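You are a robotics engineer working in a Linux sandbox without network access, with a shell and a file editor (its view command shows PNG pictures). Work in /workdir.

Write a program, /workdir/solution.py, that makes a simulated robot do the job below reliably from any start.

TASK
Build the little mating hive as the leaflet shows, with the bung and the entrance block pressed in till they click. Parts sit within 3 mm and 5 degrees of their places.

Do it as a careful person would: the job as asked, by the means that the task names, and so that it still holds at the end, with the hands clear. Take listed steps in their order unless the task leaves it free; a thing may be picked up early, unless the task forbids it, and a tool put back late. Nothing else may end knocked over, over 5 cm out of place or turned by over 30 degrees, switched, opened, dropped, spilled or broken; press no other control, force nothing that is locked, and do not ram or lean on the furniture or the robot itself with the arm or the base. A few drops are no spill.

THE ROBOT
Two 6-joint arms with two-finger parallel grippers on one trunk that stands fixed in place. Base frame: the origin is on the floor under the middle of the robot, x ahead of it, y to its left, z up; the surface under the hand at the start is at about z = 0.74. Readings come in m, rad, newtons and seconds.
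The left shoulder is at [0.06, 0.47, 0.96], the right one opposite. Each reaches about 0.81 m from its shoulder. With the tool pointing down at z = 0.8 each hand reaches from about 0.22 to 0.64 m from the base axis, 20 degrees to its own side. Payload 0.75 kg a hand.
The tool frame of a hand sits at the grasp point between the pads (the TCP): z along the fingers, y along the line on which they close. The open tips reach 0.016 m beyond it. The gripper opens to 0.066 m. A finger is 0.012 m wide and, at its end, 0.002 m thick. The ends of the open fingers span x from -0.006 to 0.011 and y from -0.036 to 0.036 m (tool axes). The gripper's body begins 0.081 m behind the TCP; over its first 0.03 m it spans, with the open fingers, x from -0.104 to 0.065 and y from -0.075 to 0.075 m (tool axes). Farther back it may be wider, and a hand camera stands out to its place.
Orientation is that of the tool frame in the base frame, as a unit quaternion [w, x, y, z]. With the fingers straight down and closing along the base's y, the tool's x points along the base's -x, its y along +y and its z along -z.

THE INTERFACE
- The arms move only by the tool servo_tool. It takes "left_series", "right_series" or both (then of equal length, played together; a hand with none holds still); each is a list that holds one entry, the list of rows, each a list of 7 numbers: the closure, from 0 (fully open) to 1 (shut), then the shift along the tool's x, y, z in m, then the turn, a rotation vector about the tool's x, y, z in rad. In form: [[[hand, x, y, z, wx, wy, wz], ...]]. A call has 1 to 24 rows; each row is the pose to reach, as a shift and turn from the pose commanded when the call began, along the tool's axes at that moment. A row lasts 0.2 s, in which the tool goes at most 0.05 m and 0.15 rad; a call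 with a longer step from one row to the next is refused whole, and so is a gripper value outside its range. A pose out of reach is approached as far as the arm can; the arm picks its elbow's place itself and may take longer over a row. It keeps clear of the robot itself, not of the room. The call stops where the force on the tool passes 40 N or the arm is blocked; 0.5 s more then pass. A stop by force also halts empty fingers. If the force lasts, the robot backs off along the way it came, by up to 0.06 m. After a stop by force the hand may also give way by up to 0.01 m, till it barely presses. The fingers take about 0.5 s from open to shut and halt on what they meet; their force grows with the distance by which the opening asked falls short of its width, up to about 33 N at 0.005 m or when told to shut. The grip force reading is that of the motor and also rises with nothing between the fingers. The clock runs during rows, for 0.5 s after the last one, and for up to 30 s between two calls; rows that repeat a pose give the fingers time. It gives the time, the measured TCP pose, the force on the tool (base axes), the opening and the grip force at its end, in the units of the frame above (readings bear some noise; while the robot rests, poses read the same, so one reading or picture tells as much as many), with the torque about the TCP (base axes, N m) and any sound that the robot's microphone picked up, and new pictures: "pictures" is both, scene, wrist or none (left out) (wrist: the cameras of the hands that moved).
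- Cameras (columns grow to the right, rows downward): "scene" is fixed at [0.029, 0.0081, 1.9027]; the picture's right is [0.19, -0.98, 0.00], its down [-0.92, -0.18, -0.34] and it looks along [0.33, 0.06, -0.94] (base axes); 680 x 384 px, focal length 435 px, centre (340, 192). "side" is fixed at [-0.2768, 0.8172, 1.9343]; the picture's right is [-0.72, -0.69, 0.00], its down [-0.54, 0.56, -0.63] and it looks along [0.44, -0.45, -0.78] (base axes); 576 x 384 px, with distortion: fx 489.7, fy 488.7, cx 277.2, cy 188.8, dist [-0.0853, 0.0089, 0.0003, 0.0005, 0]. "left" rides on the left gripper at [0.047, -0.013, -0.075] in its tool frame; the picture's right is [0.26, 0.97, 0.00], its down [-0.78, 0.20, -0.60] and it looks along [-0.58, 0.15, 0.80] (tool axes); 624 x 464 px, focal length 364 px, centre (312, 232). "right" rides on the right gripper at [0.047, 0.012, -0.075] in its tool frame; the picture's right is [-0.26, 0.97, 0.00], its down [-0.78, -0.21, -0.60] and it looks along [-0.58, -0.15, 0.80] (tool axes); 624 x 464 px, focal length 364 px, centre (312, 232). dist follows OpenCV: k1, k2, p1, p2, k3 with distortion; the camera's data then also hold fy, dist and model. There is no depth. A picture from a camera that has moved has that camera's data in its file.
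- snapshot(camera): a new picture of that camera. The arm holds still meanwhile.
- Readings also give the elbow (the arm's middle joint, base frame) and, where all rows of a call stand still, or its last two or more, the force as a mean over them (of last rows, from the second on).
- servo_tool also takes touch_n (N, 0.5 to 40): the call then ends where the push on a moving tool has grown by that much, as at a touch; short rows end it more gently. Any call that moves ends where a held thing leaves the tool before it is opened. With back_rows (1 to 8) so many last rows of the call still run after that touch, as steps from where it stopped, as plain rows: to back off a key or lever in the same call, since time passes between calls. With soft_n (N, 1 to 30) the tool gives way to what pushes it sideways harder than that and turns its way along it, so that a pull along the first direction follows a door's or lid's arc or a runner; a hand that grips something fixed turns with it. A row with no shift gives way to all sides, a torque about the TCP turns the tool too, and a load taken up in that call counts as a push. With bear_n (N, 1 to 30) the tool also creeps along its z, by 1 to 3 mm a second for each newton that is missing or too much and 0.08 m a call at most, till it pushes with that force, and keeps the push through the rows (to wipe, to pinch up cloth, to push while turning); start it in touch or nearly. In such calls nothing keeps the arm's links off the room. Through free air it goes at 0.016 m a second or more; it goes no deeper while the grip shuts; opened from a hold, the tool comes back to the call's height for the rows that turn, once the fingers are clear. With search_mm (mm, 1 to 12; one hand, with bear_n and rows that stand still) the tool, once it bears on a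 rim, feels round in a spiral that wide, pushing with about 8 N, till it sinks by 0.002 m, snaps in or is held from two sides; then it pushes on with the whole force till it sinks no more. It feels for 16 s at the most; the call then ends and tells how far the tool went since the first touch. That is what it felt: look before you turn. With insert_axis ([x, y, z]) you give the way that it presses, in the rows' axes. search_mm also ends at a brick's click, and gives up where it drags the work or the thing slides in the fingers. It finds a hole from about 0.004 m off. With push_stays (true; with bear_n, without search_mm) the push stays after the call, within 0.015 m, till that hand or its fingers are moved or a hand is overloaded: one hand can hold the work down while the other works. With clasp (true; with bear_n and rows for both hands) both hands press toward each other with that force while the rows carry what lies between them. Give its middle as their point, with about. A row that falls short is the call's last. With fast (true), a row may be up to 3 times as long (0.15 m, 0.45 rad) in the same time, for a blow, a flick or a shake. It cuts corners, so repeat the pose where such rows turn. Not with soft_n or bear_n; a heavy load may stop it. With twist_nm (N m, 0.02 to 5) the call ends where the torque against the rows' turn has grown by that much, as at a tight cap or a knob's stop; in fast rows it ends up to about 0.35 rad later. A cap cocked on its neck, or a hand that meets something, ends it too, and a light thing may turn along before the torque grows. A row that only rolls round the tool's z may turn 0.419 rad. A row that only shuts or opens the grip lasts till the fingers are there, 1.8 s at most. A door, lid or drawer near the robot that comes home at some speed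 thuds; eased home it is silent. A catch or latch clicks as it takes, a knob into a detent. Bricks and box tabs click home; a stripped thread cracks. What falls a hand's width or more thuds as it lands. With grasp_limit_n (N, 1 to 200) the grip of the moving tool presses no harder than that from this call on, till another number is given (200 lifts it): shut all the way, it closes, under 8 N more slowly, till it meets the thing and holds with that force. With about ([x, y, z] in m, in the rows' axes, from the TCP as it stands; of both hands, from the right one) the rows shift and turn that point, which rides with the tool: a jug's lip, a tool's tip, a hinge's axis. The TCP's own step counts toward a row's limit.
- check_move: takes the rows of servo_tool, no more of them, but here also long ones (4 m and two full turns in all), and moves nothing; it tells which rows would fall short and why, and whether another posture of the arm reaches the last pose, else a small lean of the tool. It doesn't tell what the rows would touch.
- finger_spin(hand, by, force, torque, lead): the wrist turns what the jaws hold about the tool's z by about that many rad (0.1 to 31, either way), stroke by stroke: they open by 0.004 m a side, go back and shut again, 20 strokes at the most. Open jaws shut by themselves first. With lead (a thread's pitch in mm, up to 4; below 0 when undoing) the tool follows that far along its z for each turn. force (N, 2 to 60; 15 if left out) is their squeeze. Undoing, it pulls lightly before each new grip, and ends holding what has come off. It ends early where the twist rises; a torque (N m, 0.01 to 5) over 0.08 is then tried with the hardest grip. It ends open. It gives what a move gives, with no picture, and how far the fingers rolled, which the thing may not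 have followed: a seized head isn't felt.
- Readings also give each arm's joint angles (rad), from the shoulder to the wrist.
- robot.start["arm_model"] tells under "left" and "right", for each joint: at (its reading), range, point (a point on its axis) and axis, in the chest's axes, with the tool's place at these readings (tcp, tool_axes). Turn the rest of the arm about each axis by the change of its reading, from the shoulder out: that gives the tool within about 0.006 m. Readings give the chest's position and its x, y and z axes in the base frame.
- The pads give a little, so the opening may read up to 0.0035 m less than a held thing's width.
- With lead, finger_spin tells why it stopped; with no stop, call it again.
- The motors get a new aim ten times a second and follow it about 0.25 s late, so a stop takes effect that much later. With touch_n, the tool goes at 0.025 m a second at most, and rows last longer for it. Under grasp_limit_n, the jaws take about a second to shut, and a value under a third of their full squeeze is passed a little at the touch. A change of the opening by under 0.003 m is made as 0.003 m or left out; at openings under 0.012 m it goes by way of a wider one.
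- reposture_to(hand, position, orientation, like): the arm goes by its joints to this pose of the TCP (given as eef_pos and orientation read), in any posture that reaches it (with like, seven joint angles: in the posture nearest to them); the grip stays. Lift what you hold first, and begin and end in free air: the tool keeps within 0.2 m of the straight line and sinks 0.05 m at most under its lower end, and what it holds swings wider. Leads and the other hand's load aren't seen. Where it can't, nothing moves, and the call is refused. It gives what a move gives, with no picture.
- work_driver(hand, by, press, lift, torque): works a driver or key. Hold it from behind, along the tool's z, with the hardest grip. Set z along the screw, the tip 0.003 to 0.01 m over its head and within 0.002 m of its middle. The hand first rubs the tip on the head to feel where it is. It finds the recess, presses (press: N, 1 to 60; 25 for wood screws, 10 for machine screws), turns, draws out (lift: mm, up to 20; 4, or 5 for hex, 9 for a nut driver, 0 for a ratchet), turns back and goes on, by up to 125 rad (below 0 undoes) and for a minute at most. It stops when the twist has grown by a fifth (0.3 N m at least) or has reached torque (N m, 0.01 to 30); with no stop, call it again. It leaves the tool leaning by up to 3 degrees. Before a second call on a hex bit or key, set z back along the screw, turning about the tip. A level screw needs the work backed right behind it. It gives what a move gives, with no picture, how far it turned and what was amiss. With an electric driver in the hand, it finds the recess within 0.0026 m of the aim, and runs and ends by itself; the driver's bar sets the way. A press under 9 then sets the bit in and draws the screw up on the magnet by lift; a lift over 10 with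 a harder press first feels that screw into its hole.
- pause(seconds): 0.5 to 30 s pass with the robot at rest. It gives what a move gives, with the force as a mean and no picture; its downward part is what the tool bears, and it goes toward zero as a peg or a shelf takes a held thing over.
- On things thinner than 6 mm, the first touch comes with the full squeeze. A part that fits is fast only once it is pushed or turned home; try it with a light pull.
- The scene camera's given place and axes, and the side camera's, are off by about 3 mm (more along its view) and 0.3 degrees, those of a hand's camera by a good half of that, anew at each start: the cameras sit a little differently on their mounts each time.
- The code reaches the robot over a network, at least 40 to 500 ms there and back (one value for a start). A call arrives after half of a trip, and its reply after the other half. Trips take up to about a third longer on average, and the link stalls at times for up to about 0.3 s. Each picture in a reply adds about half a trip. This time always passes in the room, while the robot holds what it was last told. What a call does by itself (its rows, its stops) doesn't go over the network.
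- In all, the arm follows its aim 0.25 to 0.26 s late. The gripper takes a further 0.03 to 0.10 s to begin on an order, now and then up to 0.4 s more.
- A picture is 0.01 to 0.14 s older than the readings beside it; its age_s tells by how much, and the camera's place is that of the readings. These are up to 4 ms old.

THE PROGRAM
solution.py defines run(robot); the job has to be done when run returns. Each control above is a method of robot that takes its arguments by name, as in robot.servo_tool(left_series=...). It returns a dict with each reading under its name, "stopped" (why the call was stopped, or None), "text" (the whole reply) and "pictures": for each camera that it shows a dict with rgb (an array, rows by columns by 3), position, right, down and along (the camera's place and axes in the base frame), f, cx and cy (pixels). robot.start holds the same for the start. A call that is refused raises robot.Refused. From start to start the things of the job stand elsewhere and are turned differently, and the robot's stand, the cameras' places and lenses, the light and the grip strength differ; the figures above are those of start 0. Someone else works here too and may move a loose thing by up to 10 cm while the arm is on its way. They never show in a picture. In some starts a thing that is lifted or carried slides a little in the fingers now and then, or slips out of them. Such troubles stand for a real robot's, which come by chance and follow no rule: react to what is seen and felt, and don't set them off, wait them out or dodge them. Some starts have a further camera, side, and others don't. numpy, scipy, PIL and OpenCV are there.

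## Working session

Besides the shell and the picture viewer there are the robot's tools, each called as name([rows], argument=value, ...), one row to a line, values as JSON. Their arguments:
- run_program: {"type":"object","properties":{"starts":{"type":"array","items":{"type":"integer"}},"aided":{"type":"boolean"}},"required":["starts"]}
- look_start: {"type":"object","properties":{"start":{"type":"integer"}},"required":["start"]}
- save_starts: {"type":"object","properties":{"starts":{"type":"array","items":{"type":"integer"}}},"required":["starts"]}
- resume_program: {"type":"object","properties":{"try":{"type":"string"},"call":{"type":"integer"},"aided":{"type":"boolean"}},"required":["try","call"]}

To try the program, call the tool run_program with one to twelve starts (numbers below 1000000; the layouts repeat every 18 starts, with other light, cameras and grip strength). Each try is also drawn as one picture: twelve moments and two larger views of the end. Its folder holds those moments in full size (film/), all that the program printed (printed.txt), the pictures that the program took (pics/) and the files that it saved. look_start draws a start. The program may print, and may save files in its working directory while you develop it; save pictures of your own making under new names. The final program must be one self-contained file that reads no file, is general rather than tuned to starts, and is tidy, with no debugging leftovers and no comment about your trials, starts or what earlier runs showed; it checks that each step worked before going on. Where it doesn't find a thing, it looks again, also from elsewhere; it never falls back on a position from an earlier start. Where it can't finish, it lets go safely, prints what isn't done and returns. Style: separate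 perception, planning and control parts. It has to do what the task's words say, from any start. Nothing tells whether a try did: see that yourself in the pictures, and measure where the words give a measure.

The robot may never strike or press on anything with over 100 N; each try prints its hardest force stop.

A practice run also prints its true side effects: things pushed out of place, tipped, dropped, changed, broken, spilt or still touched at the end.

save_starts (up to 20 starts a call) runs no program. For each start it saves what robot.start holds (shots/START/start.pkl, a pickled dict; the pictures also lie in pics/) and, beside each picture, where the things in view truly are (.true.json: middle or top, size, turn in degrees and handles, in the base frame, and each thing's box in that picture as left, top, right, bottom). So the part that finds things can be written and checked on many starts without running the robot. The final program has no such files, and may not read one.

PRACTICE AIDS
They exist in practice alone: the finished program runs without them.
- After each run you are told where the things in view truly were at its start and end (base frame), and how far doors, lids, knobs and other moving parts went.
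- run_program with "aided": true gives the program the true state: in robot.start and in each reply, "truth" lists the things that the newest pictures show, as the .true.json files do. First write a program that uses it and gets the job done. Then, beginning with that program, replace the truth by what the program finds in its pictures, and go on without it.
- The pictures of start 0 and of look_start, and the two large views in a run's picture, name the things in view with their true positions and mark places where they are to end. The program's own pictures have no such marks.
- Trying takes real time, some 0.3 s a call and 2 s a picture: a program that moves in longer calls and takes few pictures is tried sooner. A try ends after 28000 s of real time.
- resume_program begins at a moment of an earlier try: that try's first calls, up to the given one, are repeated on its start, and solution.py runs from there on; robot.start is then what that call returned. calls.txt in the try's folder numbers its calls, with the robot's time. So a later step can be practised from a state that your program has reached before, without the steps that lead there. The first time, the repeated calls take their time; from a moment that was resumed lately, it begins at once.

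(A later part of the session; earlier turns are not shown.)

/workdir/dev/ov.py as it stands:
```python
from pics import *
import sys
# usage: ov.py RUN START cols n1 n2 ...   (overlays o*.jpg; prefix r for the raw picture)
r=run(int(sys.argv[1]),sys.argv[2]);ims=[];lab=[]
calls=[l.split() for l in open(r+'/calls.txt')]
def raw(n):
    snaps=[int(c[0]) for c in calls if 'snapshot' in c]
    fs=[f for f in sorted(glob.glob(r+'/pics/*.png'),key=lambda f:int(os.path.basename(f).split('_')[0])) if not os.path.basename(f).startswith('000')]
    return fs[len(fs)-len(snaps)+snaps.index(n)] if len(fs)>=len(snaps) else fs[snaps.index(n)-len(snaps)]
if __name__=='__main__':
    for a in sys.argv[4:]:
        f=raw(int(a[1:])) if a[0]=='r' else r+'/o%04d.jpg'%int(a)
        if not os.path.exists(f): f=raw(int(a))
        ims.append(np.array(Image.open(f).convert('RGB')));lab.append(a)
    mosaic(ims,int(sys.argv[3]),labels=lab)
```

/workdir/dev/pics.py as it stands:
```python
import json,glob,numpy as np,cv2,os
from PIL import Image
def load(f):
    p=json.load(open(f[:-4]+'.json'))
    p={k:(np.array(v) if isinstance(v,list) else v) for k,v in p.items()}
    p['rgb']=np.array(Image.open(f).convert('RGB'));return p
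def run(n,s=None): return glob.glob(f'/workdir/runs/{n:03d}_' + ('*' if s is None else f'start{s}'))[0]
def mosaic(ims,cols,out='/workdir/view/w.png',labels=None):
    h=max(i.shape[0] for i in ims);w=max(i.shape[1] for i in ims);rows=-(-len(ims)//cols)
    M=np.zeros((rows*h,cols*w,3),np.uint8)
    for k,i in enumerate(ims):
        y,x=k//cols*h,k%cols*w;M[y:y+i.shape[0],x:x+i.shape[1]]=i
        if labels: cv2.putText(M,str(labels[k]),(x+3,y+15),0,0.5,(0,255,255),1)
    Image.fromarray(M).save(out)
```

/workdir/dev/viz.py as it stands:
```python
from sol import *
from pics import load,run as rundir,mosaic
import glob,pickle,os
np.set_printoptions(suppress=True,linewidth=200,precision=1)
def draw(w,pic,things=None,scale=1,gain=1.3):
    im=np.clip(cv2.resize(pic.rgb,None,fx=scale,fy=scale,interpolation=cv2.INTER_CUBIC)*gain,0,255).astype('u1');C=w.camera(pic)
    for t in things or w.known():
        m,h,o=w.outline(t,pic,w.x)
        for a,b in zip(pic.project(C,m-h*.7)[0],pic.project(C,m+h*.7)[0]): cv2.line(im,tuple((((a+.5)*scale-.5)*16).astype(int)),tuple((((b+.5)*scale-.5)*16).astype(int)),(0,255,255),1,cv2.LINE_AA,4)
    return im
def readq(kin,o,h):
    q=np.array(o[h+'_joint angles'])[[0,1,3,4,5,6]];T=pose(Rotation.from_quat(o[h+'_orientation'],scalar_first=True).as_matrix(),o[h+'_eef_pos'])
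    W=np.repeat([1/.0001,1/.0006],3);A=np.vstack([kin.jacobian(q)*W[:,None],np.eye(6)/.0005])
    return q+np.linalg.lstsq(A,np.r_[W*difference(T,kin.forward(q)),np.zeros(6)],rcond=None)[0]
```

```bash
cd /workdir; n=$(grep -n "build block" runs/026_start16/log.txt | head -1 | cut -d: -f1); sed -n "$n,\$p" runs/026_start16/log.txt | sed 's/  */ /g' | cut -c1-200 | head -110
```

```text
289 476s build block
290 476s glance block 0.75 ~10/0, roof 0.82 ~0/-0
290 476s sight block left
294 488s fit block [294] 0.93 chi 10/4 bl0.93x31 
294 488s s-fit block [294] 0.96 chi 2/4 bl0.96x31 =19
294 488s s-FAIL block [294] 0.44 chi 1/4 bl0.44x37 =0
294 488s pick left block
296 491s fit block [296] 1.00 chi 1/4 bl1.00x47 
301 497s close err [ 0.5 0.7 1. -0. 1. -0.4] lean 32 pad [ 0. -9. 9.] q [ 21 47 226 47 91 35] width 47.0
304 500s fit block [304] 1.00 chi 0/5 bl1.00x52 
305 503s set_brace
308 510s fit floor [308] 1.00 chi 0/3 fl1.00x21 
312 515s fit floor [312] 0.96 chi 6/7 fl0.94x108 fr1.00x41 
312 515s fit block [312] 1.00 chi 0/6 bl1.00x52 
312 515s offset [ 5. -39.7 17.3 -19.2 -13.4 1.4]
312 515s TIPS ONLY
312 515s start_in
314 517s fit floor [314] 0.94 chi 3/7 fl0.96x77 fr0.89x66 
314 517s fit block [314] 0.99 chi 0/5 bl0.99x53 
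314 517s offset [ 0.4 -15.2 3.4 -3.4 -9.9 4.3]
320 522s fit floor [320] 0.97 chi 12/6 fl0.98x40 fr0.97x41 
320 522s fit block [320] 1.00 chi 0/4 bl1.00x32 
320 522s offset [-0. -2.5 -2. -8.8 -6.2 0.8]
323 524s fit floor [323] 0.86 chi 3/5 fl0.87x33 fr0.85x38 
323 524s fit block [323] 1.00 chi 0/4 bl1.00x37 
323 524s offset [-1. -0.9 -1.9 -0.2 -0.5 -3. ]
327 530s sight floor left
331 542s fit floor [331] 0.88 chi 26/19 fl0.89x249 ba0.91x135 le1.00x21 ri0.94x26 fr0.75x81 bl0.92x17 
331 542s TROUBLE in build the block is not in its place
331 542s CHECKPOINT recover
331 542s recover
334 548s CHECKPOINT block
334 548s build block
334 548s push_home
335 554s set_brace
338 561s fit floor [338] 1.00 chi 1/3 fl1.00x20 
343 566s fit block [343] 0.90 chi 8/9 bl0.83x25 fl0.91x113 
352 576s !! ['heard: snap']
353 577s press 0.2 [-4 -7] | 0.6 [-8 -3] | 0.7 [-9 13] | 1.0 [-13 12] | 1.9 [-16 16]snap | 1.4 [-2 -1]
355 580s sight floor left
359 592s fit floor [359] 0.86 chi 8/21 fl0.87x243 ba0.91x134 le1.00x18 fr0.60x76 
359 592s DONE block [-0.5 1. 0.2] misfit 0.46 hive 352 174 178
359 592s CHECKPOINT feeder
359 592s build feeder
360 592s glance floor 0.48 ~10/-2, holder 0.50 ~3/-180, feeder 0.65 ~1/-4, roof 0.83 ~0/-0
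360 592s sight feeder left
362 599s fit feeder [362] 0.97 chi 3/6 fe0.97x88 
362 599s pick left feeder
365 607s fit feeder [365] 0.93 chi 2/5 fe0.93x93 
367 608s fit feeder [367] 0.95 chi 0/5 fe0.95x86 
371 613s close err [ 0.1 0.1 0.2 1. 0.2 -0.7] lean 16 pad [ 0. 0. 84.] q [ 132 84 104 -29 121 -170] width 5.0
374 615s fit feeder [374] 0.93 chi 1/6 fe0.93x84 
376 624s TROUBLE in build no clear way for the arm
376 624s CHECKPOINT recover
376 624s recover
383 644s CHECKPOINT feeder
383 644s build feeder
387 654s fit floor [386, 387] 0.88 chi 9/21 fl0.90x318 ba0.91x51 le0.97x18 ri0.99x36 fr0.56x33 | 0.94x79 0.87x382 
387 654s fit feeder [386, 387] 0.89 chi 0/8 fe0.89x117 | 0.93x84 0.82x33 
387 654s offset [ 9.6 -5.8 122.9 -46.9 -13.8 -9.2]
387 654s offer 0.1 0.008
390 656s fit floor [389, 390] 0.88 chi 6/20 fl0.90x273 ba0.82x51 le0.97x16 ri0.98x50 | 0.94x95 0.86x303 
390 656s FAIL feeder [389, 390] 0.42 chi 9/8 fe0.42x122 | 0.46x86 0.36x36 
390 656s s-FAIL feeder [389, 390] 0.64 chi 14/8 fe0.64x118 | 0.65x83 0.62x35 =0
390 656s s-FAIL feeder [389, 390] 0.62 chi 9/8 fe0.62x117 | 0.66x82 0.56x35 =0
390 656s s-fit feeder [389, 390] 0.80 chi 42/8 fe0.80x132 | 0.85x97 0.71x35 =26
390 656s s-fit feeder [389] 0.68 chi 5/6 fe0.68x79 =10
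390 656s s-fit feeder [389, 390] 0.67 chi 15/8 fe0.67x129 | 0.70x97 0.60x32 =15
390 656s held moved [ -0.7 0.1 2. -135.4 81.4 -26.7] w 6.8
390 656s offset [ 9.3 -0.9 114.3 -114.3 -81.5 1.9]
399 667s FAIL floor [398, 399] 0.23 chi 23/21 fl0.24x454 ba0.25x50 le0.36x22 ri0.12x88 | 0.23x269 0.24x357 
399 667s s-FAIL floor [398, 399] 0.28 chi 12/21 fl0.27x395 ba0.35x48 le0.30x21 ri0.18x61 fr0.37x47 | 0.23x213 0.32x359 =0
399 667s det floor 0.10 @491 191 -165
399 667s TROUBLE in offer the hive is not seen
399 667s CHECKPOINT recover
399 667s recover
408 693s glance floor 0.47 @329 173 161, rack 0.63 ~11/180, holder 0.49 ~3/0, crown 0.57 ~14/-0, bung 0.79 ~11/-97, roof 0.83 ~0/-0
408 693s calibrate 0.15
408 693s sight floor right
411 705s FAIL floor [411] 0.30 chi 8/19 fl0.28x261 ba0.21x80 le0.37x19 ri0.31x32 fr0.36x141 
411 705s s-FAIL floor [411] 0.29 chi 2/19 fl0.28x260 ba0.18x81 le0.40x19 ri0.32x32 fr0.33x140 =0
411 705s det floor 0.29 @323 182 161
414 715s FAIL floor [414] 0.30 chi 6/18 fl0.33x222 ba0.14x66 le0.54x16 ri0.06x17 fr0.32x139 
414 715s s-FAIL floor [414] 0.52 chi 54/19 fl0.58x269 ba0.27x66 le0.60x24 ri0.87x18 fr0.43x137 =0
414 715s det floor 0.38 @323 176 163
414 715s s-fit floor [414] 0.87 chi 52/20 fl0.90x296 ba0.90x76 le0.97x27 ri0.92x19 fr0.79x141 =210
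414 715s sight floor right
416 720s fit floor [416] 0.84 chi 18/16 fl0.85x290 ba0.90x54 le1.00x17 ri0.99x16 fr0.77x138 
416 720s sight floor left
420 732s FAIL floor [420] 0.48 chi 1/10 fl0.79x97 ba0.07x84 
420 732s s-FAIL floor [420] 0.48 chi 1/10 fl0.79x97 ba0.07x84 =0
420 732s det floor 0.11 ~7/13
422 738s FAIL floor [422] 0.56 chi 1/8 fl0.74x89 ba0.22x40 ri0.30x25 
422 738s s-FAIL floor [422] 0.56 chi 0/8 fl0.74x89 ba0.22x40 ri0.30x25 =0
422 738s det floor 0.12 @335 308 45
424 744s FAIL floor [424] 0.46 chi 1/8 fl0.68x88 ba0.13x57 le0.09x18 
424 744s s-FAIL floor [424] 0.46 chi 1/8 fl0.68x88 ba0.12x57 le0.11x18 =0
424 744s det floor 0.13 ~10/17
424 744s hunt floor
428 757s det floor 0.51 ~9/-1
428 757s sight floor
431 766s fit floor [431] 0.84 chi 12/12 fl0.91x210 ba0.74x67 le1.00x16 fr0.76x139 
431 766s TROUBLE in calibrate the left camera does not find the floor where it should be
431 766s CHECKPOINT feeder
431 766s build feeder
436 778s fit floor [435, 436] 0.80 chi 8/16 fl0.79x215 ba1.00x36 ri0.86x20 fr0.79x100 | 0.61x99 0.87x272 
436 778s fit feeder [435] 0.69 chi 13/6 fe0.69x106 
436 778s held moved [ 4. -0.4 -0.8 44. -25. -2. ] w 5.0
436 778s offset [ 13.8 -3.9 133.1 16.9 -3.1 2.4]
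436 778s offer 0.1 0.008
```

```bash
cd /workdir; n=$(grep -n "^436 778s offer" runs/026_start16/log.txt | head -1 | cut -d: -f1); sed -n "$n,\$p" runs/026_start16/log.txt | grep -v "s-FAIL" | sed 's/  */ /g' | cut -c1-130 | head -40; cd dev; python ov.py 26 16 3 374 386 387 389 390 399
```

```text
sed: -e expression #1, char 1: unknown command: ','
```

View /workdir/view/w.png

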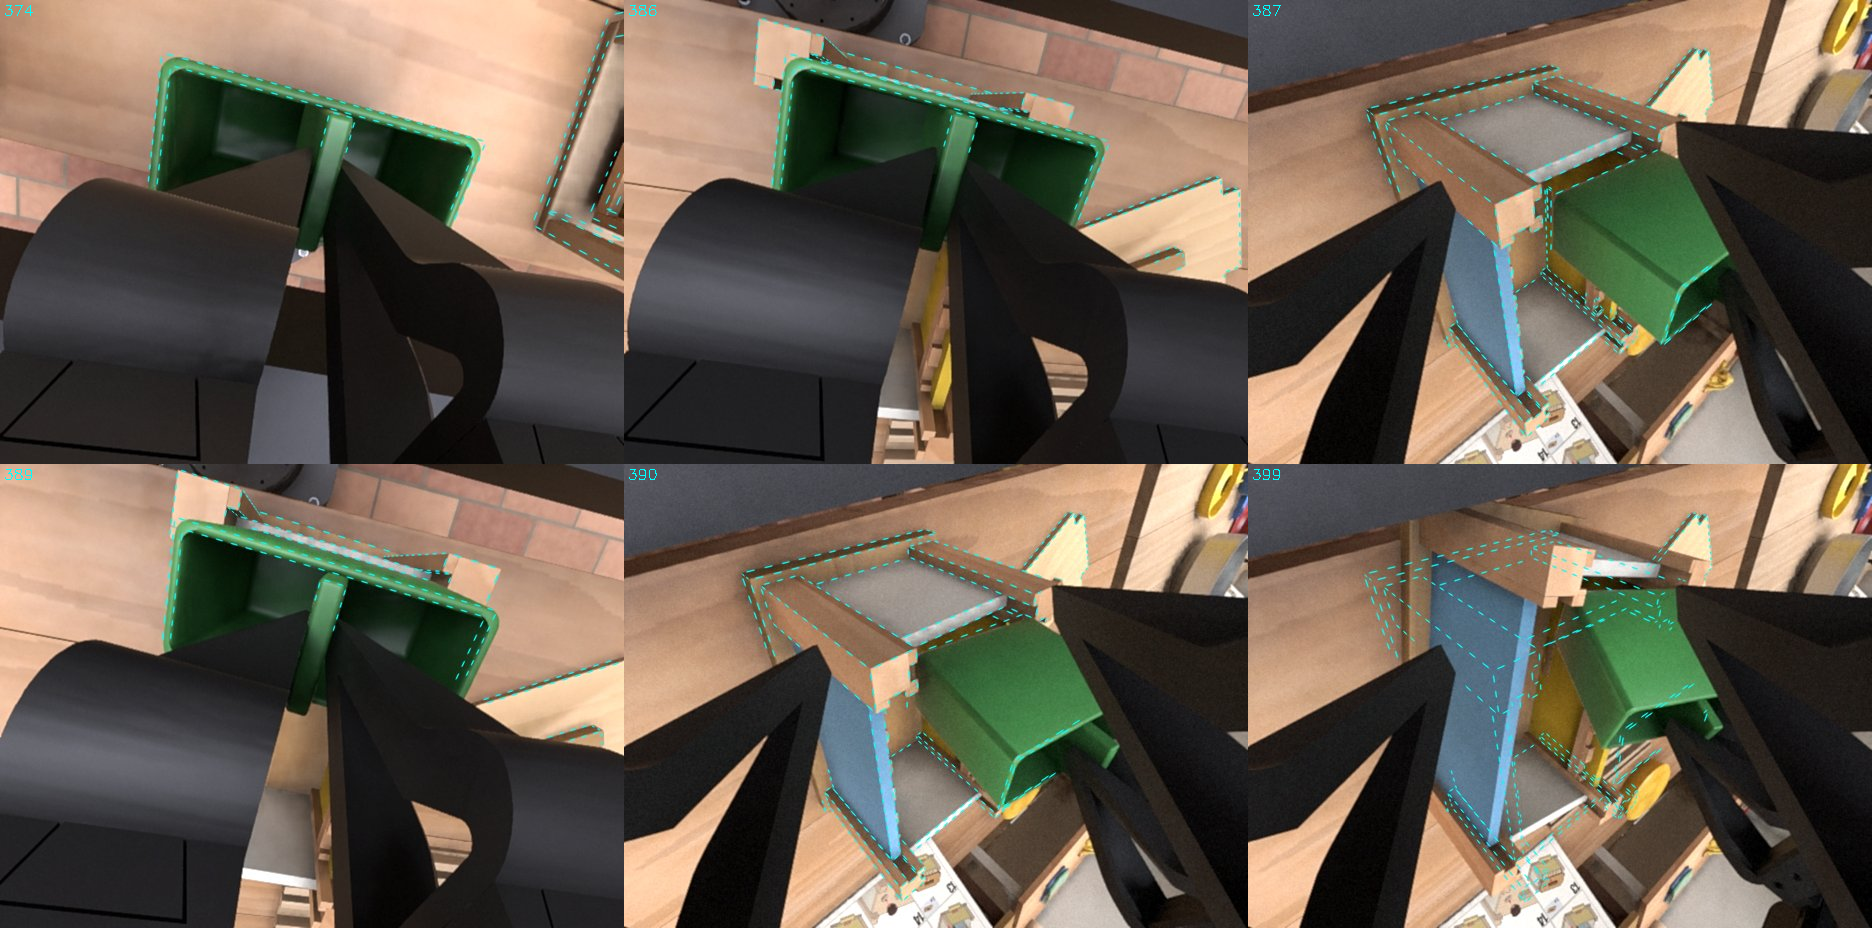

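```bash
cd /workdir/dev; cat an5.py | head -40; python an5.py 26 16 374 400 | cut -c1-220
```

```text
from viz import *
import sys,zlib,io
def loads(f):
    import sol
    u = pickle.Unpickler(io.BytesIO(zlib.decompress(open(f,'rb').read()))); u.persistent_load = lambda k: None if k == 'robot' else SHAPES[k]; return u.load()
if __name__=='__main__':
    r=rundir(int(sys.argv[1]),sys.argv[2]); rec=pickle.load(open(r+'/rec.pkl','rb'))
    a,b=int(sys.argv[3]),int(sys.argv[4])
    for c in rec:
        if a<=c['n']<=b:
            for h in c['moved'] or ['left']:
                k=Kinematics(h)
                e=difference(k.forward(c[h+'_aim']),k.forward(c[h+'_q']))*1e3 if h+'_aim' in c else None
                print(c['n'],h[0],'%.1f'%c['time'],np.array(c[h+'_eef_pos'])*1e3,'F',np.array(c[h+'_ft_force']),'w %.1f %.0f'%(c[h+'_width']*1e3,c[h+'_finger_force']),'aim-q',None if e is None else ((c[h+'_aim']-c[h+'_q'])*1e3).round().astype(int),c.get(h+'_side',np.zeros(1)).astype(int),c['opts'] or '',c['stopped'] or '')
375 r 619.8 [ 396.6 -108.6 1054.6] F [-11.3 -10.2  -3.7] w 65.9 0 aim-q None [0]  
376 r 623.6 [385.1  53.9 966.3] F [-13.9 -14.4   0.8] w 65.9 0 aim-q [ 4  2 -6 13 -2 -3] [ 1  1 -1  1 -1  1]  
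377 r 625.1 [385.1  54.4 966.7] F [-13.2 -14.3   0.3] w 65.9 0 aim-q [ 3  1 -4 14 -2 -2] [ 1  1 -1  1 -1  1]  
378 l 626.1 [242.6 -66.3 863.1] F [ 1.3 -6.  -6.1] w 5.0 31 aim-q [ -1 -28  -3   3 -12   3] [-1 -1 -1  1  1 -1] {'grasp_limit_n': 200} 
379 l 629.5 [243.  -68.7 979.6] F [-7.7 29.9 -9.2] w 5.0 31 aim-q [ -1  -3  18   1 -23   5] [-1  1 -1  1  1 -1]  
380 r 633.4 [ 389.  -156.2 1068.7] F [14.4  9.1  3. ] w 65.9 0 aim-q None [0]  
381 r 637.2 [ 223.2 -461.9 1096. ] F [9.2 2.9 7.1] w 65.9 0 aim-q [  0 -16  16  -5  -2   5] [-1 -1  1 -1  1 -1]  
382 l 640.8 [ 363.5  254.8 1122.8] F [ 12.1 -11.    9. ] w 5.0 31 aim-q None [0]  
383 l 644.2 [ 230.7  450.9 1092.4] F [ 8.7 -0.9  7.3] w 5.0 31 aim-q [ 25 -19  25 -14 -19  24] [-1 -1  1  1 -1  1]  
384 r 649.4 [190.4  88.6 933.1] F [ -3.4 -14.4   1.7] w 65.9 0 aim-q [  0  -2  -1  29 -16 -19] [ 1  1 -1  1 -1  1]  
385 l 653.9 [270.9 172.6 970.2] F [-8.8 11.8 -1.6] w 5.0 31 aim-q [  4  15  -3   6 -20   4] [ 1  1 -1  1 -1  1]  
388 l 656.4 [276.2 162.8 963.1] F [  6.4 -15.3  20.4] w 6.8 31 aim-q [-10  21  26 -15 -23 -22] [-1  1  1  1 -1 -1]  
391 l 661.1 [279.  173.6 969.1] F [  7.  -12.2  16.2] w 7.0 31 aim-q [ -4   9  25 -10 -27 -13] [-1 -1  1  1 -1 -1]  
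392 l 662.0 [279.5 169.8 965.6] F [-6.   2.6 27.1] w 8.1 31 aim-q [ -3  66  27 -21 -13  -6] [ 1  1  1 -1 -1  1]  
393 l 663.1 [279.4 169.3 961.1] F [-8.4 -1.8 27.1] w 9.9 31 aim-q [ -7  67  33 -28  -5  -5] [-1  1  1 -1  1  1]  
394 l 663.9 [279.1 169.  960.3] F [  0.7 -10.   33.5] w 10.1 31 aim-q [ -8  70  36 -34  -1  -5] [-1  1  1 -1  1  1]  
395 l 664.8 [277.7 175.3 945. ] F [ 3.1 -9.4 22.7] w 13.3 30 aim-q [ -5  43  31 -26 -12 -11] [-1  1  1 -1  1  1]  
396 l 665.8 [279.  178.9 944.6] F [ 6.  -6.   6.4] w 12.4 31 aim-q [  1  -6  12  -3 -21  -7] [ 1 -1 -1  1 -1 -1]  
397 l 667.1 [279.6 177.3 943.7] F [11.9 -8.9 14.8] w 13.0 32 aim-q [  2   7  27   5 -25 -11] [ 1 -1  1  1 -1 -1]  
400 r 671.9 [189.9  91.  933.1] F [-1.9 -3.7  1.4] w 65.9 0 aim-q [ -2  -7   6  29 -13 -19] [ 1  1 -1  1 -1  1]  
```

```bash
cd /workdir; ls runs/026_start16 | grep -v "^o0\|^w0\|^ck" ; ls runs/026_start16/film; sed -n '/^436 778s  *offer/,$p' runs/026_start16/log.txt | grep -v "s-FAIL" | sed 's/  */ /g' | cut -c1-130 | head -36
```

```text
calls.txt
film
film.png
log.txt
pics
printed.txt
rec.pkl
solution.py
00_0s.png
01_56s.png
02_98s.png
03_164s.png
04_254s.png
05_363s.png
06_503s.png
07_593s.png
08_732s.png
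09_932s.png
10_1094s.png
11_1267s.png
436 778s offer 0.1 0.008
439 782s fit floor [439] 0.86 chi 3/8 fl0.90x121 ba1.00x36 fr0.78x94 
439 782s FAIL feeder [438, 439] 0.61 chi 10/11 fe0.61x144 | 0.66x105 0.51x39 
439 782s s-fit feeder [438, 439] 0.86 chi 50/10 fe0.86x130 | 0.95x95 0.71x35 =32
439 782s held moved [ -0.2 0.1 2.3 146.1 403.6 20.9] w 5.4
439 782s offset [ 28. 9.8 120.7 168.9 -379.3 -30.4]
448 794s FAIL floor [447, 448] 0.34 chi 5/11 fl0.31x136 ba0.11x38 fr0.43x85 | 0.16x26 0.37x234 
448 794s det floor 0.10 @416 101 86
448 794s TROUBLE in offer the hive is not seen
448 794s CHECKPOINT recover
448 794s recover
454 811s CHECKPOINT feeder
454 811s build feeder
459 822s FAIL floor [459] 0.88 chi 144/10 fl0.81x120 ba0.89x76 fr0.94x142 
459 822s s-fit floor [459] 0.88 chi 4/10 fl0.82x120 ba0.91x76 fr0.93x142 =124
459 822s FAIL feeder [458, 459] 0.29 chi 10/11 fe0.29x111 | 0.28x96 0.33x15 
459 822s s-fit feeder [458, 459] 0.82 chi 18/10 fe0.82x104 | 0.75x87 0.99x17 =21
459 822s held moved [ -3.2 -0.4 -1.3 -25.3 594.4 11.5] w 5.0
459 822s offset [ 40.3 -3.4 143.2 -36.6 -595.4 47.7]
459 822s offer 0.1 0.008
463 835s fit floor [462, 463] 0.89 chi 3/8 fl0.80x116 ba0.91x77 fr0.94x138 | 0.00x0 0.89x336 
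463 835s fit feeder [462, 463] 0.75 chi 16/11 fe0.75x121 | 0.72x88 0.79x33 
463 835s offset [ 6.1 1.7 110.6 17.6 -20.1 -16.7]
472 843s fit floor [471, 472] 0.86 chi 4/11 fl0.74x130 ba0.91x77 fr0.93x138 | 0.54x23 0.89x327 
472 843s fit feeder [471, 472] 0.83 chi 6/9 fe0.83x131 | 0.78x87 0.90x44 
472 843s held moved [-0. -0.4 1.1 -8.4 21.5 -2.2] w 5.0
472 843s offset [ -0.1 -0.7 90.5 1.1 -18.7 3.1]
472 843s offer 0.0 0.003
475 849s fit floor [474, 475] 0.84 chi 13/15 fl0.78x198 ba0.76x97 ri0.94x61 fr0.93x139 | 0.63x146 0.90x350 
475 849s fit feeder [474, 475] 0.68 chi 2/5 fe0.68x45 | 0.00x0 0.68x45 
475 849s offset [ 1.3 -1.3 6.9 -0.2 -4.2 -10.8]
484 856s fit floor [483, 484] 0.82 chi 19/15 fl0.78x176 ba0.69x97 ri0.90x58 fr0.95x138 | 0.69x122 0.86x348 
484 856s fit feeder [483, 484] 0.98 chi 17/6 fe0.98x43 | 0.00x0 0.98x43 
484 856s held moved [ 2.5 -0.8 -0.8 1.4 15.4 22. ] w 5.0
484 856s offset [ -1.5 1.7 3. 2.2 2.3 -17.7]
484 856s offer 0.0 0.003
```

```bash
cd /workdir; cat dev/src/20_models.py
```

```text
# ============================================================ models

TABLE = 0.74
HANDS = ('left', 'right')
DOWN = np.diag([-1.0, 1.0, -1.0, 1.0])


class Shape:
    """A part made of boxes and round pieces, with the edges a camera can see.

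    boxes: (x0, x1, y0, y1, z0, z1, material); material None cuts away.
    rounds: (radius, z0, z1) about the z axis.  rings: (x, radius, z) edges.
    bulk: coarser boxes for collision tests, if the boxes are too many.
    spots: (x, y, z, material) colours seen from above, besides those of the boxes' tops.
    blunt: (x, y) half sizes within which the edges are rounded and count for less.
    """

    PIECE = 12

    def __init__(self, boxes=(), rounds=(), rings=(), bulk=None, spots=(), blunt=(0, 0), upright_edges=True):
        spans = np.sort(np.array([b[:6] for b in boxes], float).reshape(-1, 3, 2))
        edges = self._box_edges(spans, [b[6] for b in boxes]) if boxes else []
        edges = [e for e in edges if upright_edges or e[0, 2] == e[1, 2]]
        pieces, owners = [], []
        for number, (a, b) in enumerate(edges):
            cuts = np.linspace(a, b, int(np.ceil(np.linalg.norm(b - a) / self.PIECE)) + 1)
            pieces += zip(cuts[:-1], cuts[1:])
            owners += [number] * (len(cuts) - 1)
        for number, (x, radius, z) in enumerate(rings):
            for k, a in enumerate(np.arange(16) * np.pi / 8):
                middle = np.array([x + radius * np.cos(a), radius * np.sin(a), z])
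                half = np.array([-np.sin(a), np.cos(a), 0]) * radius * 0.15
                pieces.append((middle - half, middle + half))
                owners.append(len(edges) + 4 * number + k // 4)
        self.pieces, self.owners = np.array(pieces) / 1000, np.array(owners)
        self.sharpness = np.where((np.abs(pieces)[..., :2] < blunt).all((1, 2)), 0.25, 1)
        self.solids = spans[[b[6] is not None for b in boxes]] / 1000
        self.rounds = np.array(rounds, float).reshape(-1, 3) / 1000
        self.bulk = self.solids if bulk is None else np.sort(np.reshape(bulk, (-1, 3, 2))) / 1000
        self.bounds = np.stack([self.bulk[..., 0].min(0), self.bulk[..., 1].max(0)], -1)
        self.skin, self.corners = skin(self.bulk), np.array(list(itertools.product(*self.bounds)))
        spots = list(spots)
        for (xs, ys, zs), box in zip(spans, boxes):
            across = [np.linspace(*s, 2 * int(np.ptp(s) ** 0.5 / 4 + 1) + 1)[1::2] for s in (xs, ys)]
            spots += [(x, y, zs[1], box[6]) for x, y in itertools.product(*across) if box[6]]
        self.spots, self.materials = np.array([s[:3] for s in spots]) / 1000, [s[3] for s in spots]

    @staticmethod
    def _box_edges(spans, materials):
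        """Edges of the union of the boxes, and seams between materials."""
        grid = [np.unique(spans[:, a]) for a in range(3)]
        names = [None] + sorted({m for m in materials if m})
        cells = np.zeros([len(g) + 1 for g in grid], int)
        for span, material in zip(spans, materials):
            where = tuple(slice(*(np.searchsorted(grid[a], span[a]) + 1)) for a in range(3))
            cells[where] = names.index(material)
        edges = []
        for axis in range(3):
            u, v = [k for k in range(3) if k != axis]
            c = cells.transpose(u, v, axis)
            a, b, d, e = c[:-1, :-1], c[1:, :-1], c[1:, 1:], c[:-1, 1:]
            flat = ((a == b) & (d == e)) | ((a == e) & (b == d))
            kind = (~flat & (a * b * d * e == 0)) * (1 + a + 8 * b + 64 * d + 512 * e)
            for i, j in zip(*np.nonzero(kind.any(2))):
                breaks = np.nonzero(np.diff(kind[i, j]))[0]
                for k0, k1 in zip(breaks[:-1], breaks[1:]):
                    if kind[i, j, k0 + 1]:
                        edge = np.zeros((2, 3))
                        edge[:, u], edge[:, v] = grid[u][i], grid[v][j]
                        edge[:, axis] = grid[axis][[k0, k1]]
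                        edges.append(edge)
        return edges


def skin(boxes, step=0.024):
    """Points spread over the faces of some boxes."""
    points = []
    for box in boxes:
        axes = [np.linspace(low, high, int((high - low) / step) + 2) for low, high in box]
        grid = np.stack(np.meshgrid(*axes), -1).reshape(-1, 3)
        points.append(grid[((grid == box[:, 0]) | (grid == box[:, 1])).any(1)])
    return np.concatenate(points)


CORNERS = list(itertools.product((-1, 1), (-1, 1)))


def floor_shape():
    base = [(-125, 125, -78, 78, 0, 15, 'pine'), (-55, 55, -108, -78, 0, 14, 'yellow')]
    post = [(99, 120.1, 51.7, 72.9), (94, 99, 64.9, 72.9), (112.1, 120.1, 46.8, 51.7),
            (94, 101.9, 46.8, 51.7), (94, 99, 51.7, 54.7)]
    posts = [(i * a, i * b, j * c, j * d, 15, 140, 'beech')
             for i, j in CORNERS for a, b, c, d in post]
    bulk = [b[:6] for b in base] + [(i * 94, i * 120, j * 47, j * 73, 15, 140) for i, j in CORNERS]
    return Shape(base + posts, bulk=bulk)


def long_wall_shape(inward, paint, cuts=()):
    y0, y1 = inward * 4.5, inward * 12.5
    teeth = [(-92, -87), (-69.3, -53.9), (-36.3, -20.9), (-3.3, 12.3), (29.8, 40.2), (53.9, 59)]
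    boxes = [(-98, 98, -4.5, 4.5, 0, 100, paint), (-92, 59, y0, y1, 72, 84, 'beech')]
    boxes += [(a, b, y0, y1, 84, 89.7, 'beech') for a, b in teeth]
    return Shape(boxes + list(cuts), bulk=[boxes[0][:6], (-92, 59, y0, y1, 72, 90)])


def rack_shape():
    rails = [(-121, 121, y + s * 5.5, y + s * 14.7, 8, 22, 'grey')
             for y in (-56, 0, 56) for s in (-1, 1)]
    return Shape([(-122, 122, -74, 74, 0, 8, 'grey')] + rails, bulk=[(-122, 122, -74, 74, 0, 22)])


def holder_shape():
    rails = [(-118, 118, s * 47, s * 58, 85, 96, 'grey') for s in (-1, 1)]
    legs = [(i * 107, i * 118, j * 47, j * 58, 6, 85, 'grey') for i, j in CORNERS]
    return Shape([(-118, 118, -58, 58, 0, 6, 'grey')] + rails + legs)


def frame_shape():
    top = (-8, 8, -54, 54, -14, 0, 'beech')
    bars = [(-8, 8, s * 37, s * 44, -90, -14, 'beech') for s in (-1, 1)]
    bars += [(-8, 8, -44, 44, -90, -83, 'beech'), (-1.5, 1.5, -37, 37, -83, -14, 'wax')]
    return Shape([top] + bars, bulk=[top[:6], (-8, 8, -44, 44, -90, -14)])


SHAPES = {
    'floor': floor_shape(),
    'rack': rack_shape(),
    'holder': holder_shape(),
    'back wall': long_wall_shape(-1, 'blue'),
    'front wall': long_wall_shape(1, 'yellow', [(-20.3, 20.3, -4.5, 4.5, 3.2, 13.2, None)]),
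    'end wall': Shape([(-51, 51, -4.5, 4.5, 0, 100, 'white')]),
    'block': Shape([(-24, 24, -16, 0, 0, 16, 'red'), (-19.7, 19.7, 0, 9, 4, 12.2, 'pine')]),
    'feeder': Shape([(-20, 20, -44, 44, 0, 80, 'green'), (-17.7, 17.7, -41.7, 41.7, 3, 80, None),
                     (-17, 17, -3, 3, 3, 96, 'green')], upright_edges=False,
                    spots=[(15 * i, 39 * j, z, 'green') for i, j in CORNERS for z in (0, 80)]),
    'excluder': Shape([(-6, 6, -54, 54, -14, 0, 'white'), (-2, 2, -46, 46, -97, -14, 'steel')]),
    'frame': frame_shape(),
    'crown': Shape([(-111, 111, -45.5, 45.5, 0, 8, 'pine'), (-92.5, 92.5, -64, 64, 0, 8, 'pine'),
                    (-38.5, 38.5, -8.6, 8.6, 8, 22, 'beech')],
                   rings=[(78, 12.4, 8)], spots=[(78, 0, 8, 'shade')]),
    'bung': Shape(rounds=[(15.6, 7.6, 19.4), (13.6, 19.4, 21.4), (11.8, 0, 7.6)],
                  rings=[(0, 13.8, 21.5), (0, 15.75, 19.5), (0, 15.75, 7.5)],
                  bulk=[(-14, 14, -14, 14, 0, 21.5)],
                  spots=[(6 * i, 6 * j, 21.5, 'brown') for i, j in CORNERS]),
    'roof': Shape([(-128.5, 128.5, -81.5, 81.5, 0, 28.7, 'red'),
                   (-109, 109, -10.2, 10.2, 28.7, 45.5, 'red')], blunt=(110, 11)),
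}

# The leaflet's steps: name, shape, and place on the floor (x to the right, y to the back).
QUARTER = turn(2, np.pi / 2)
LEAFLET = [
    ('back wall', 'back wall', mm(0, 59.8, 15.8)),
    ('left wall', 'end wall', mm(-107, 0, 15.8) @ QUARTER),
    ('right wall', 'end wall', mm(107, 0, 15.8) @ QUARTER),
    ('front wall', 'front wall', mm(0, -59.8, 15.8)),
    ('block', 'block', mm(0, -64.3, 15.8)),
    ('feeder', 'feeder', mm(78, 0, 15.8)),
    ('excluder', 'excluder', mm(47, 0, 113.8)),
    ('frame 1', 'frame', mm(-78, 0, 113.8)),
    ('frame 2', 'frame', mm(-45, 0, 113.8)),
    ('frame 3', 'frame', mm(-12, 0, 113.8)),
    ('frame 4', 'frame', mm(21, 0, 113.8)),
    ('crown', 'crown', mm(0, 0, 115.8)),
    ('bung', 'bung', mm(78, 0, 116.5)),
    ('roof', 'roof', mm(0, 0, 122)),
]
PLACES = {name: place for name, _, place in LEAFLET}

# The slots of the two stands in which parts are delivered.
SLOTS = {
    'back wall': ('rack', mm(0, 56, 8)),
    'front wall': ('rack', mm(0, 0, 8)),
    'left wall': ('rack', mm(-68, -56, 8)),
    'right wall': ('rack', mm(68, -56, 8)),
    'excluder': ('holder', mm(94, 0, 110)),
    'frame 1': ('holder', mm(47, 0, 110)),
    'frame 2': ('holder', mm(0, 0, 110)),
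    'frame 3': ('holder', mm(-47, 0, 110)),
    'frame 4': ('holder', mm(-94, 0, 110)),
}

# The gripper in its tool frame: a finger is a stack of (z0, z1, x0, x1, thickness).
FULL_OPENING = 0.066
FINGER = np.array([(6, 16, -4, 9, 5), (-4, 6, -9, 12, 8), (-16, -4, -14, 16, 13),
                   (-30, -16, -21, 23, 19), (-52, -30, -30, 31, 25), (-76, -52, -23, 23, 25)]) / 1000
HAND_BOXES = np.array([(-26, 26, -76, 76, -102, -76), (44, 68, -26, 26, -90, -62),
                       (-108, -45, -30, 30, -138, -93), (-45, 45, -26, 26, -135, -84),
                       (-32, 32, -32, 32, -200, -135)]).reshape(-1, 3, 2) / 1000

# What a finger hides, more closely: a wedge bounded by planes (normal, distance), and its root.
FINGER_WEDGE = np.array([(0, -1, 0, 0.3), (0, -1, -0.08, 0.8), (0, 0, 1, 17), (0, 0, -1, 76), (1, 0.25, 0.32, 15),
                         (-1, 0.25, 0.32, 9), (0, 1, 0.36, 9), (0, 1, 0, 27), (1, 0, 0, 32)]) * [1, 1, 1, 0.001]
FINGER_ROOT = np.array([[(-26, 24.5), (12, 34), (-76, -42)]]) / 1000


def gripper_boxes(opening):
    fingers = [[(x0, x1), sorted((s * opening / 2, s * (opening / 2 + thickness))), (z0, z1)]
               for s in (-1, 1) for z0, z1, x0, x1, thickness in FINGER]
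    return np.concatenate([fingers, HAND_BOXES])


class Kinematics:
    """Forward and inverse kinematics of one arm, for single poses or stacks."""

    UPPER, FORE, HAND = (0.0596, 0.3), 0.3, 0.1997
    LOW = np.array([-2.9, -1.7, 0.3, -2.85, 0.05, -2.85])
    HIGH = np.array([2.9, 1.15, 2.95, 2.85, 2.1, 2.85])

    def __init__(self, hand):
        self.sign = -1 if hand == 'left' else 1
        self.shoulder = np.array([0.06, -0.47 * self.sign, 0.96])

    def frames(self, q):
        """The frames of the six joints and of the tool."""
        q = np.moveaxis(np.asarray(q, float), -1, 0)
        links = [turn(2, self.sign * q[0]), turn(1, q[1]),
                 shift(self.UPPER[0], 0, self.UPPER[1]) @ turn(1, q[2]), turn(2, self.sign * q[3]),
                 shift(z=self.FORE) @ turn(1, q[4]), turn(2, self.sign * q[5]), shift(z=self.HAND)]
        return list(itertools.accumulate(links, np.matmul, initial=shift(*self.shoulder)))[1:]

    def forward(self, q):
        return self.frames(q)[-1]

    def jacobian(self, q, at=None):
        """The motion of a point on the hand, the TCP if left out, for each joint."""
        frames = self.frames(q)
        at = frames[-1][:3, 3] if at is None else at
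        axes = [f[:3, k] * (self.sign if k == 2 else 1) for f, k in zip(frames, (2, 1, 1, 2, 1, 2))]
        return np.array([np.r_[np.cross(a, at - f[:3, 3]), a] for a, f in zip(axes, frames)]).T

    def inverse(self, T):
        """Joint angles for tool poses; NaN where the arm doesn't reach."""
        x, y, z = np.moveaxis(T[..., :3, 3] - self.HAND * T[..., :3, 2] - self.shoulder, -1, 0)
        upper, bend = np.hypot(*self.UPPER), np.arctan2(*self.UPPER)
        cosine = (x * x + y * y + z * z - upper ** 2 - self.FORE ** 2) / (2 * upper * self.FORE)
        elbow = np.arccos(np.clip(cosine, -1, 1))
        lift = np.arctan2(np.hypot(x, y), z) - np.arctan2(self.FORE * np.sin(elbow),
                                                          upper + self.FORE * np.cos(elbow))
        waist = np.arctan2(y, x)
        M = np.swapaxes(turn(2, waist) @ turn(1, lift + elbow), -1, -2) @ T
        q = np.stack([self.sign * waist, lift - bend, elbow + bend,
                      self.sign * np.arctan2(M[..., 1, 2], M[..., 0, 2]),
                      np.arccos(np.clip(M[..., 2, 2], -1, 1)),
                      self.sign * np.arctan2(M[..., 2, 1], -M[..., 2, 0])], -1)
        return np.where(((q > self.LOW) & (q < self.HIGH)).all(-1, keepdims=True), q, np.nan)
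```

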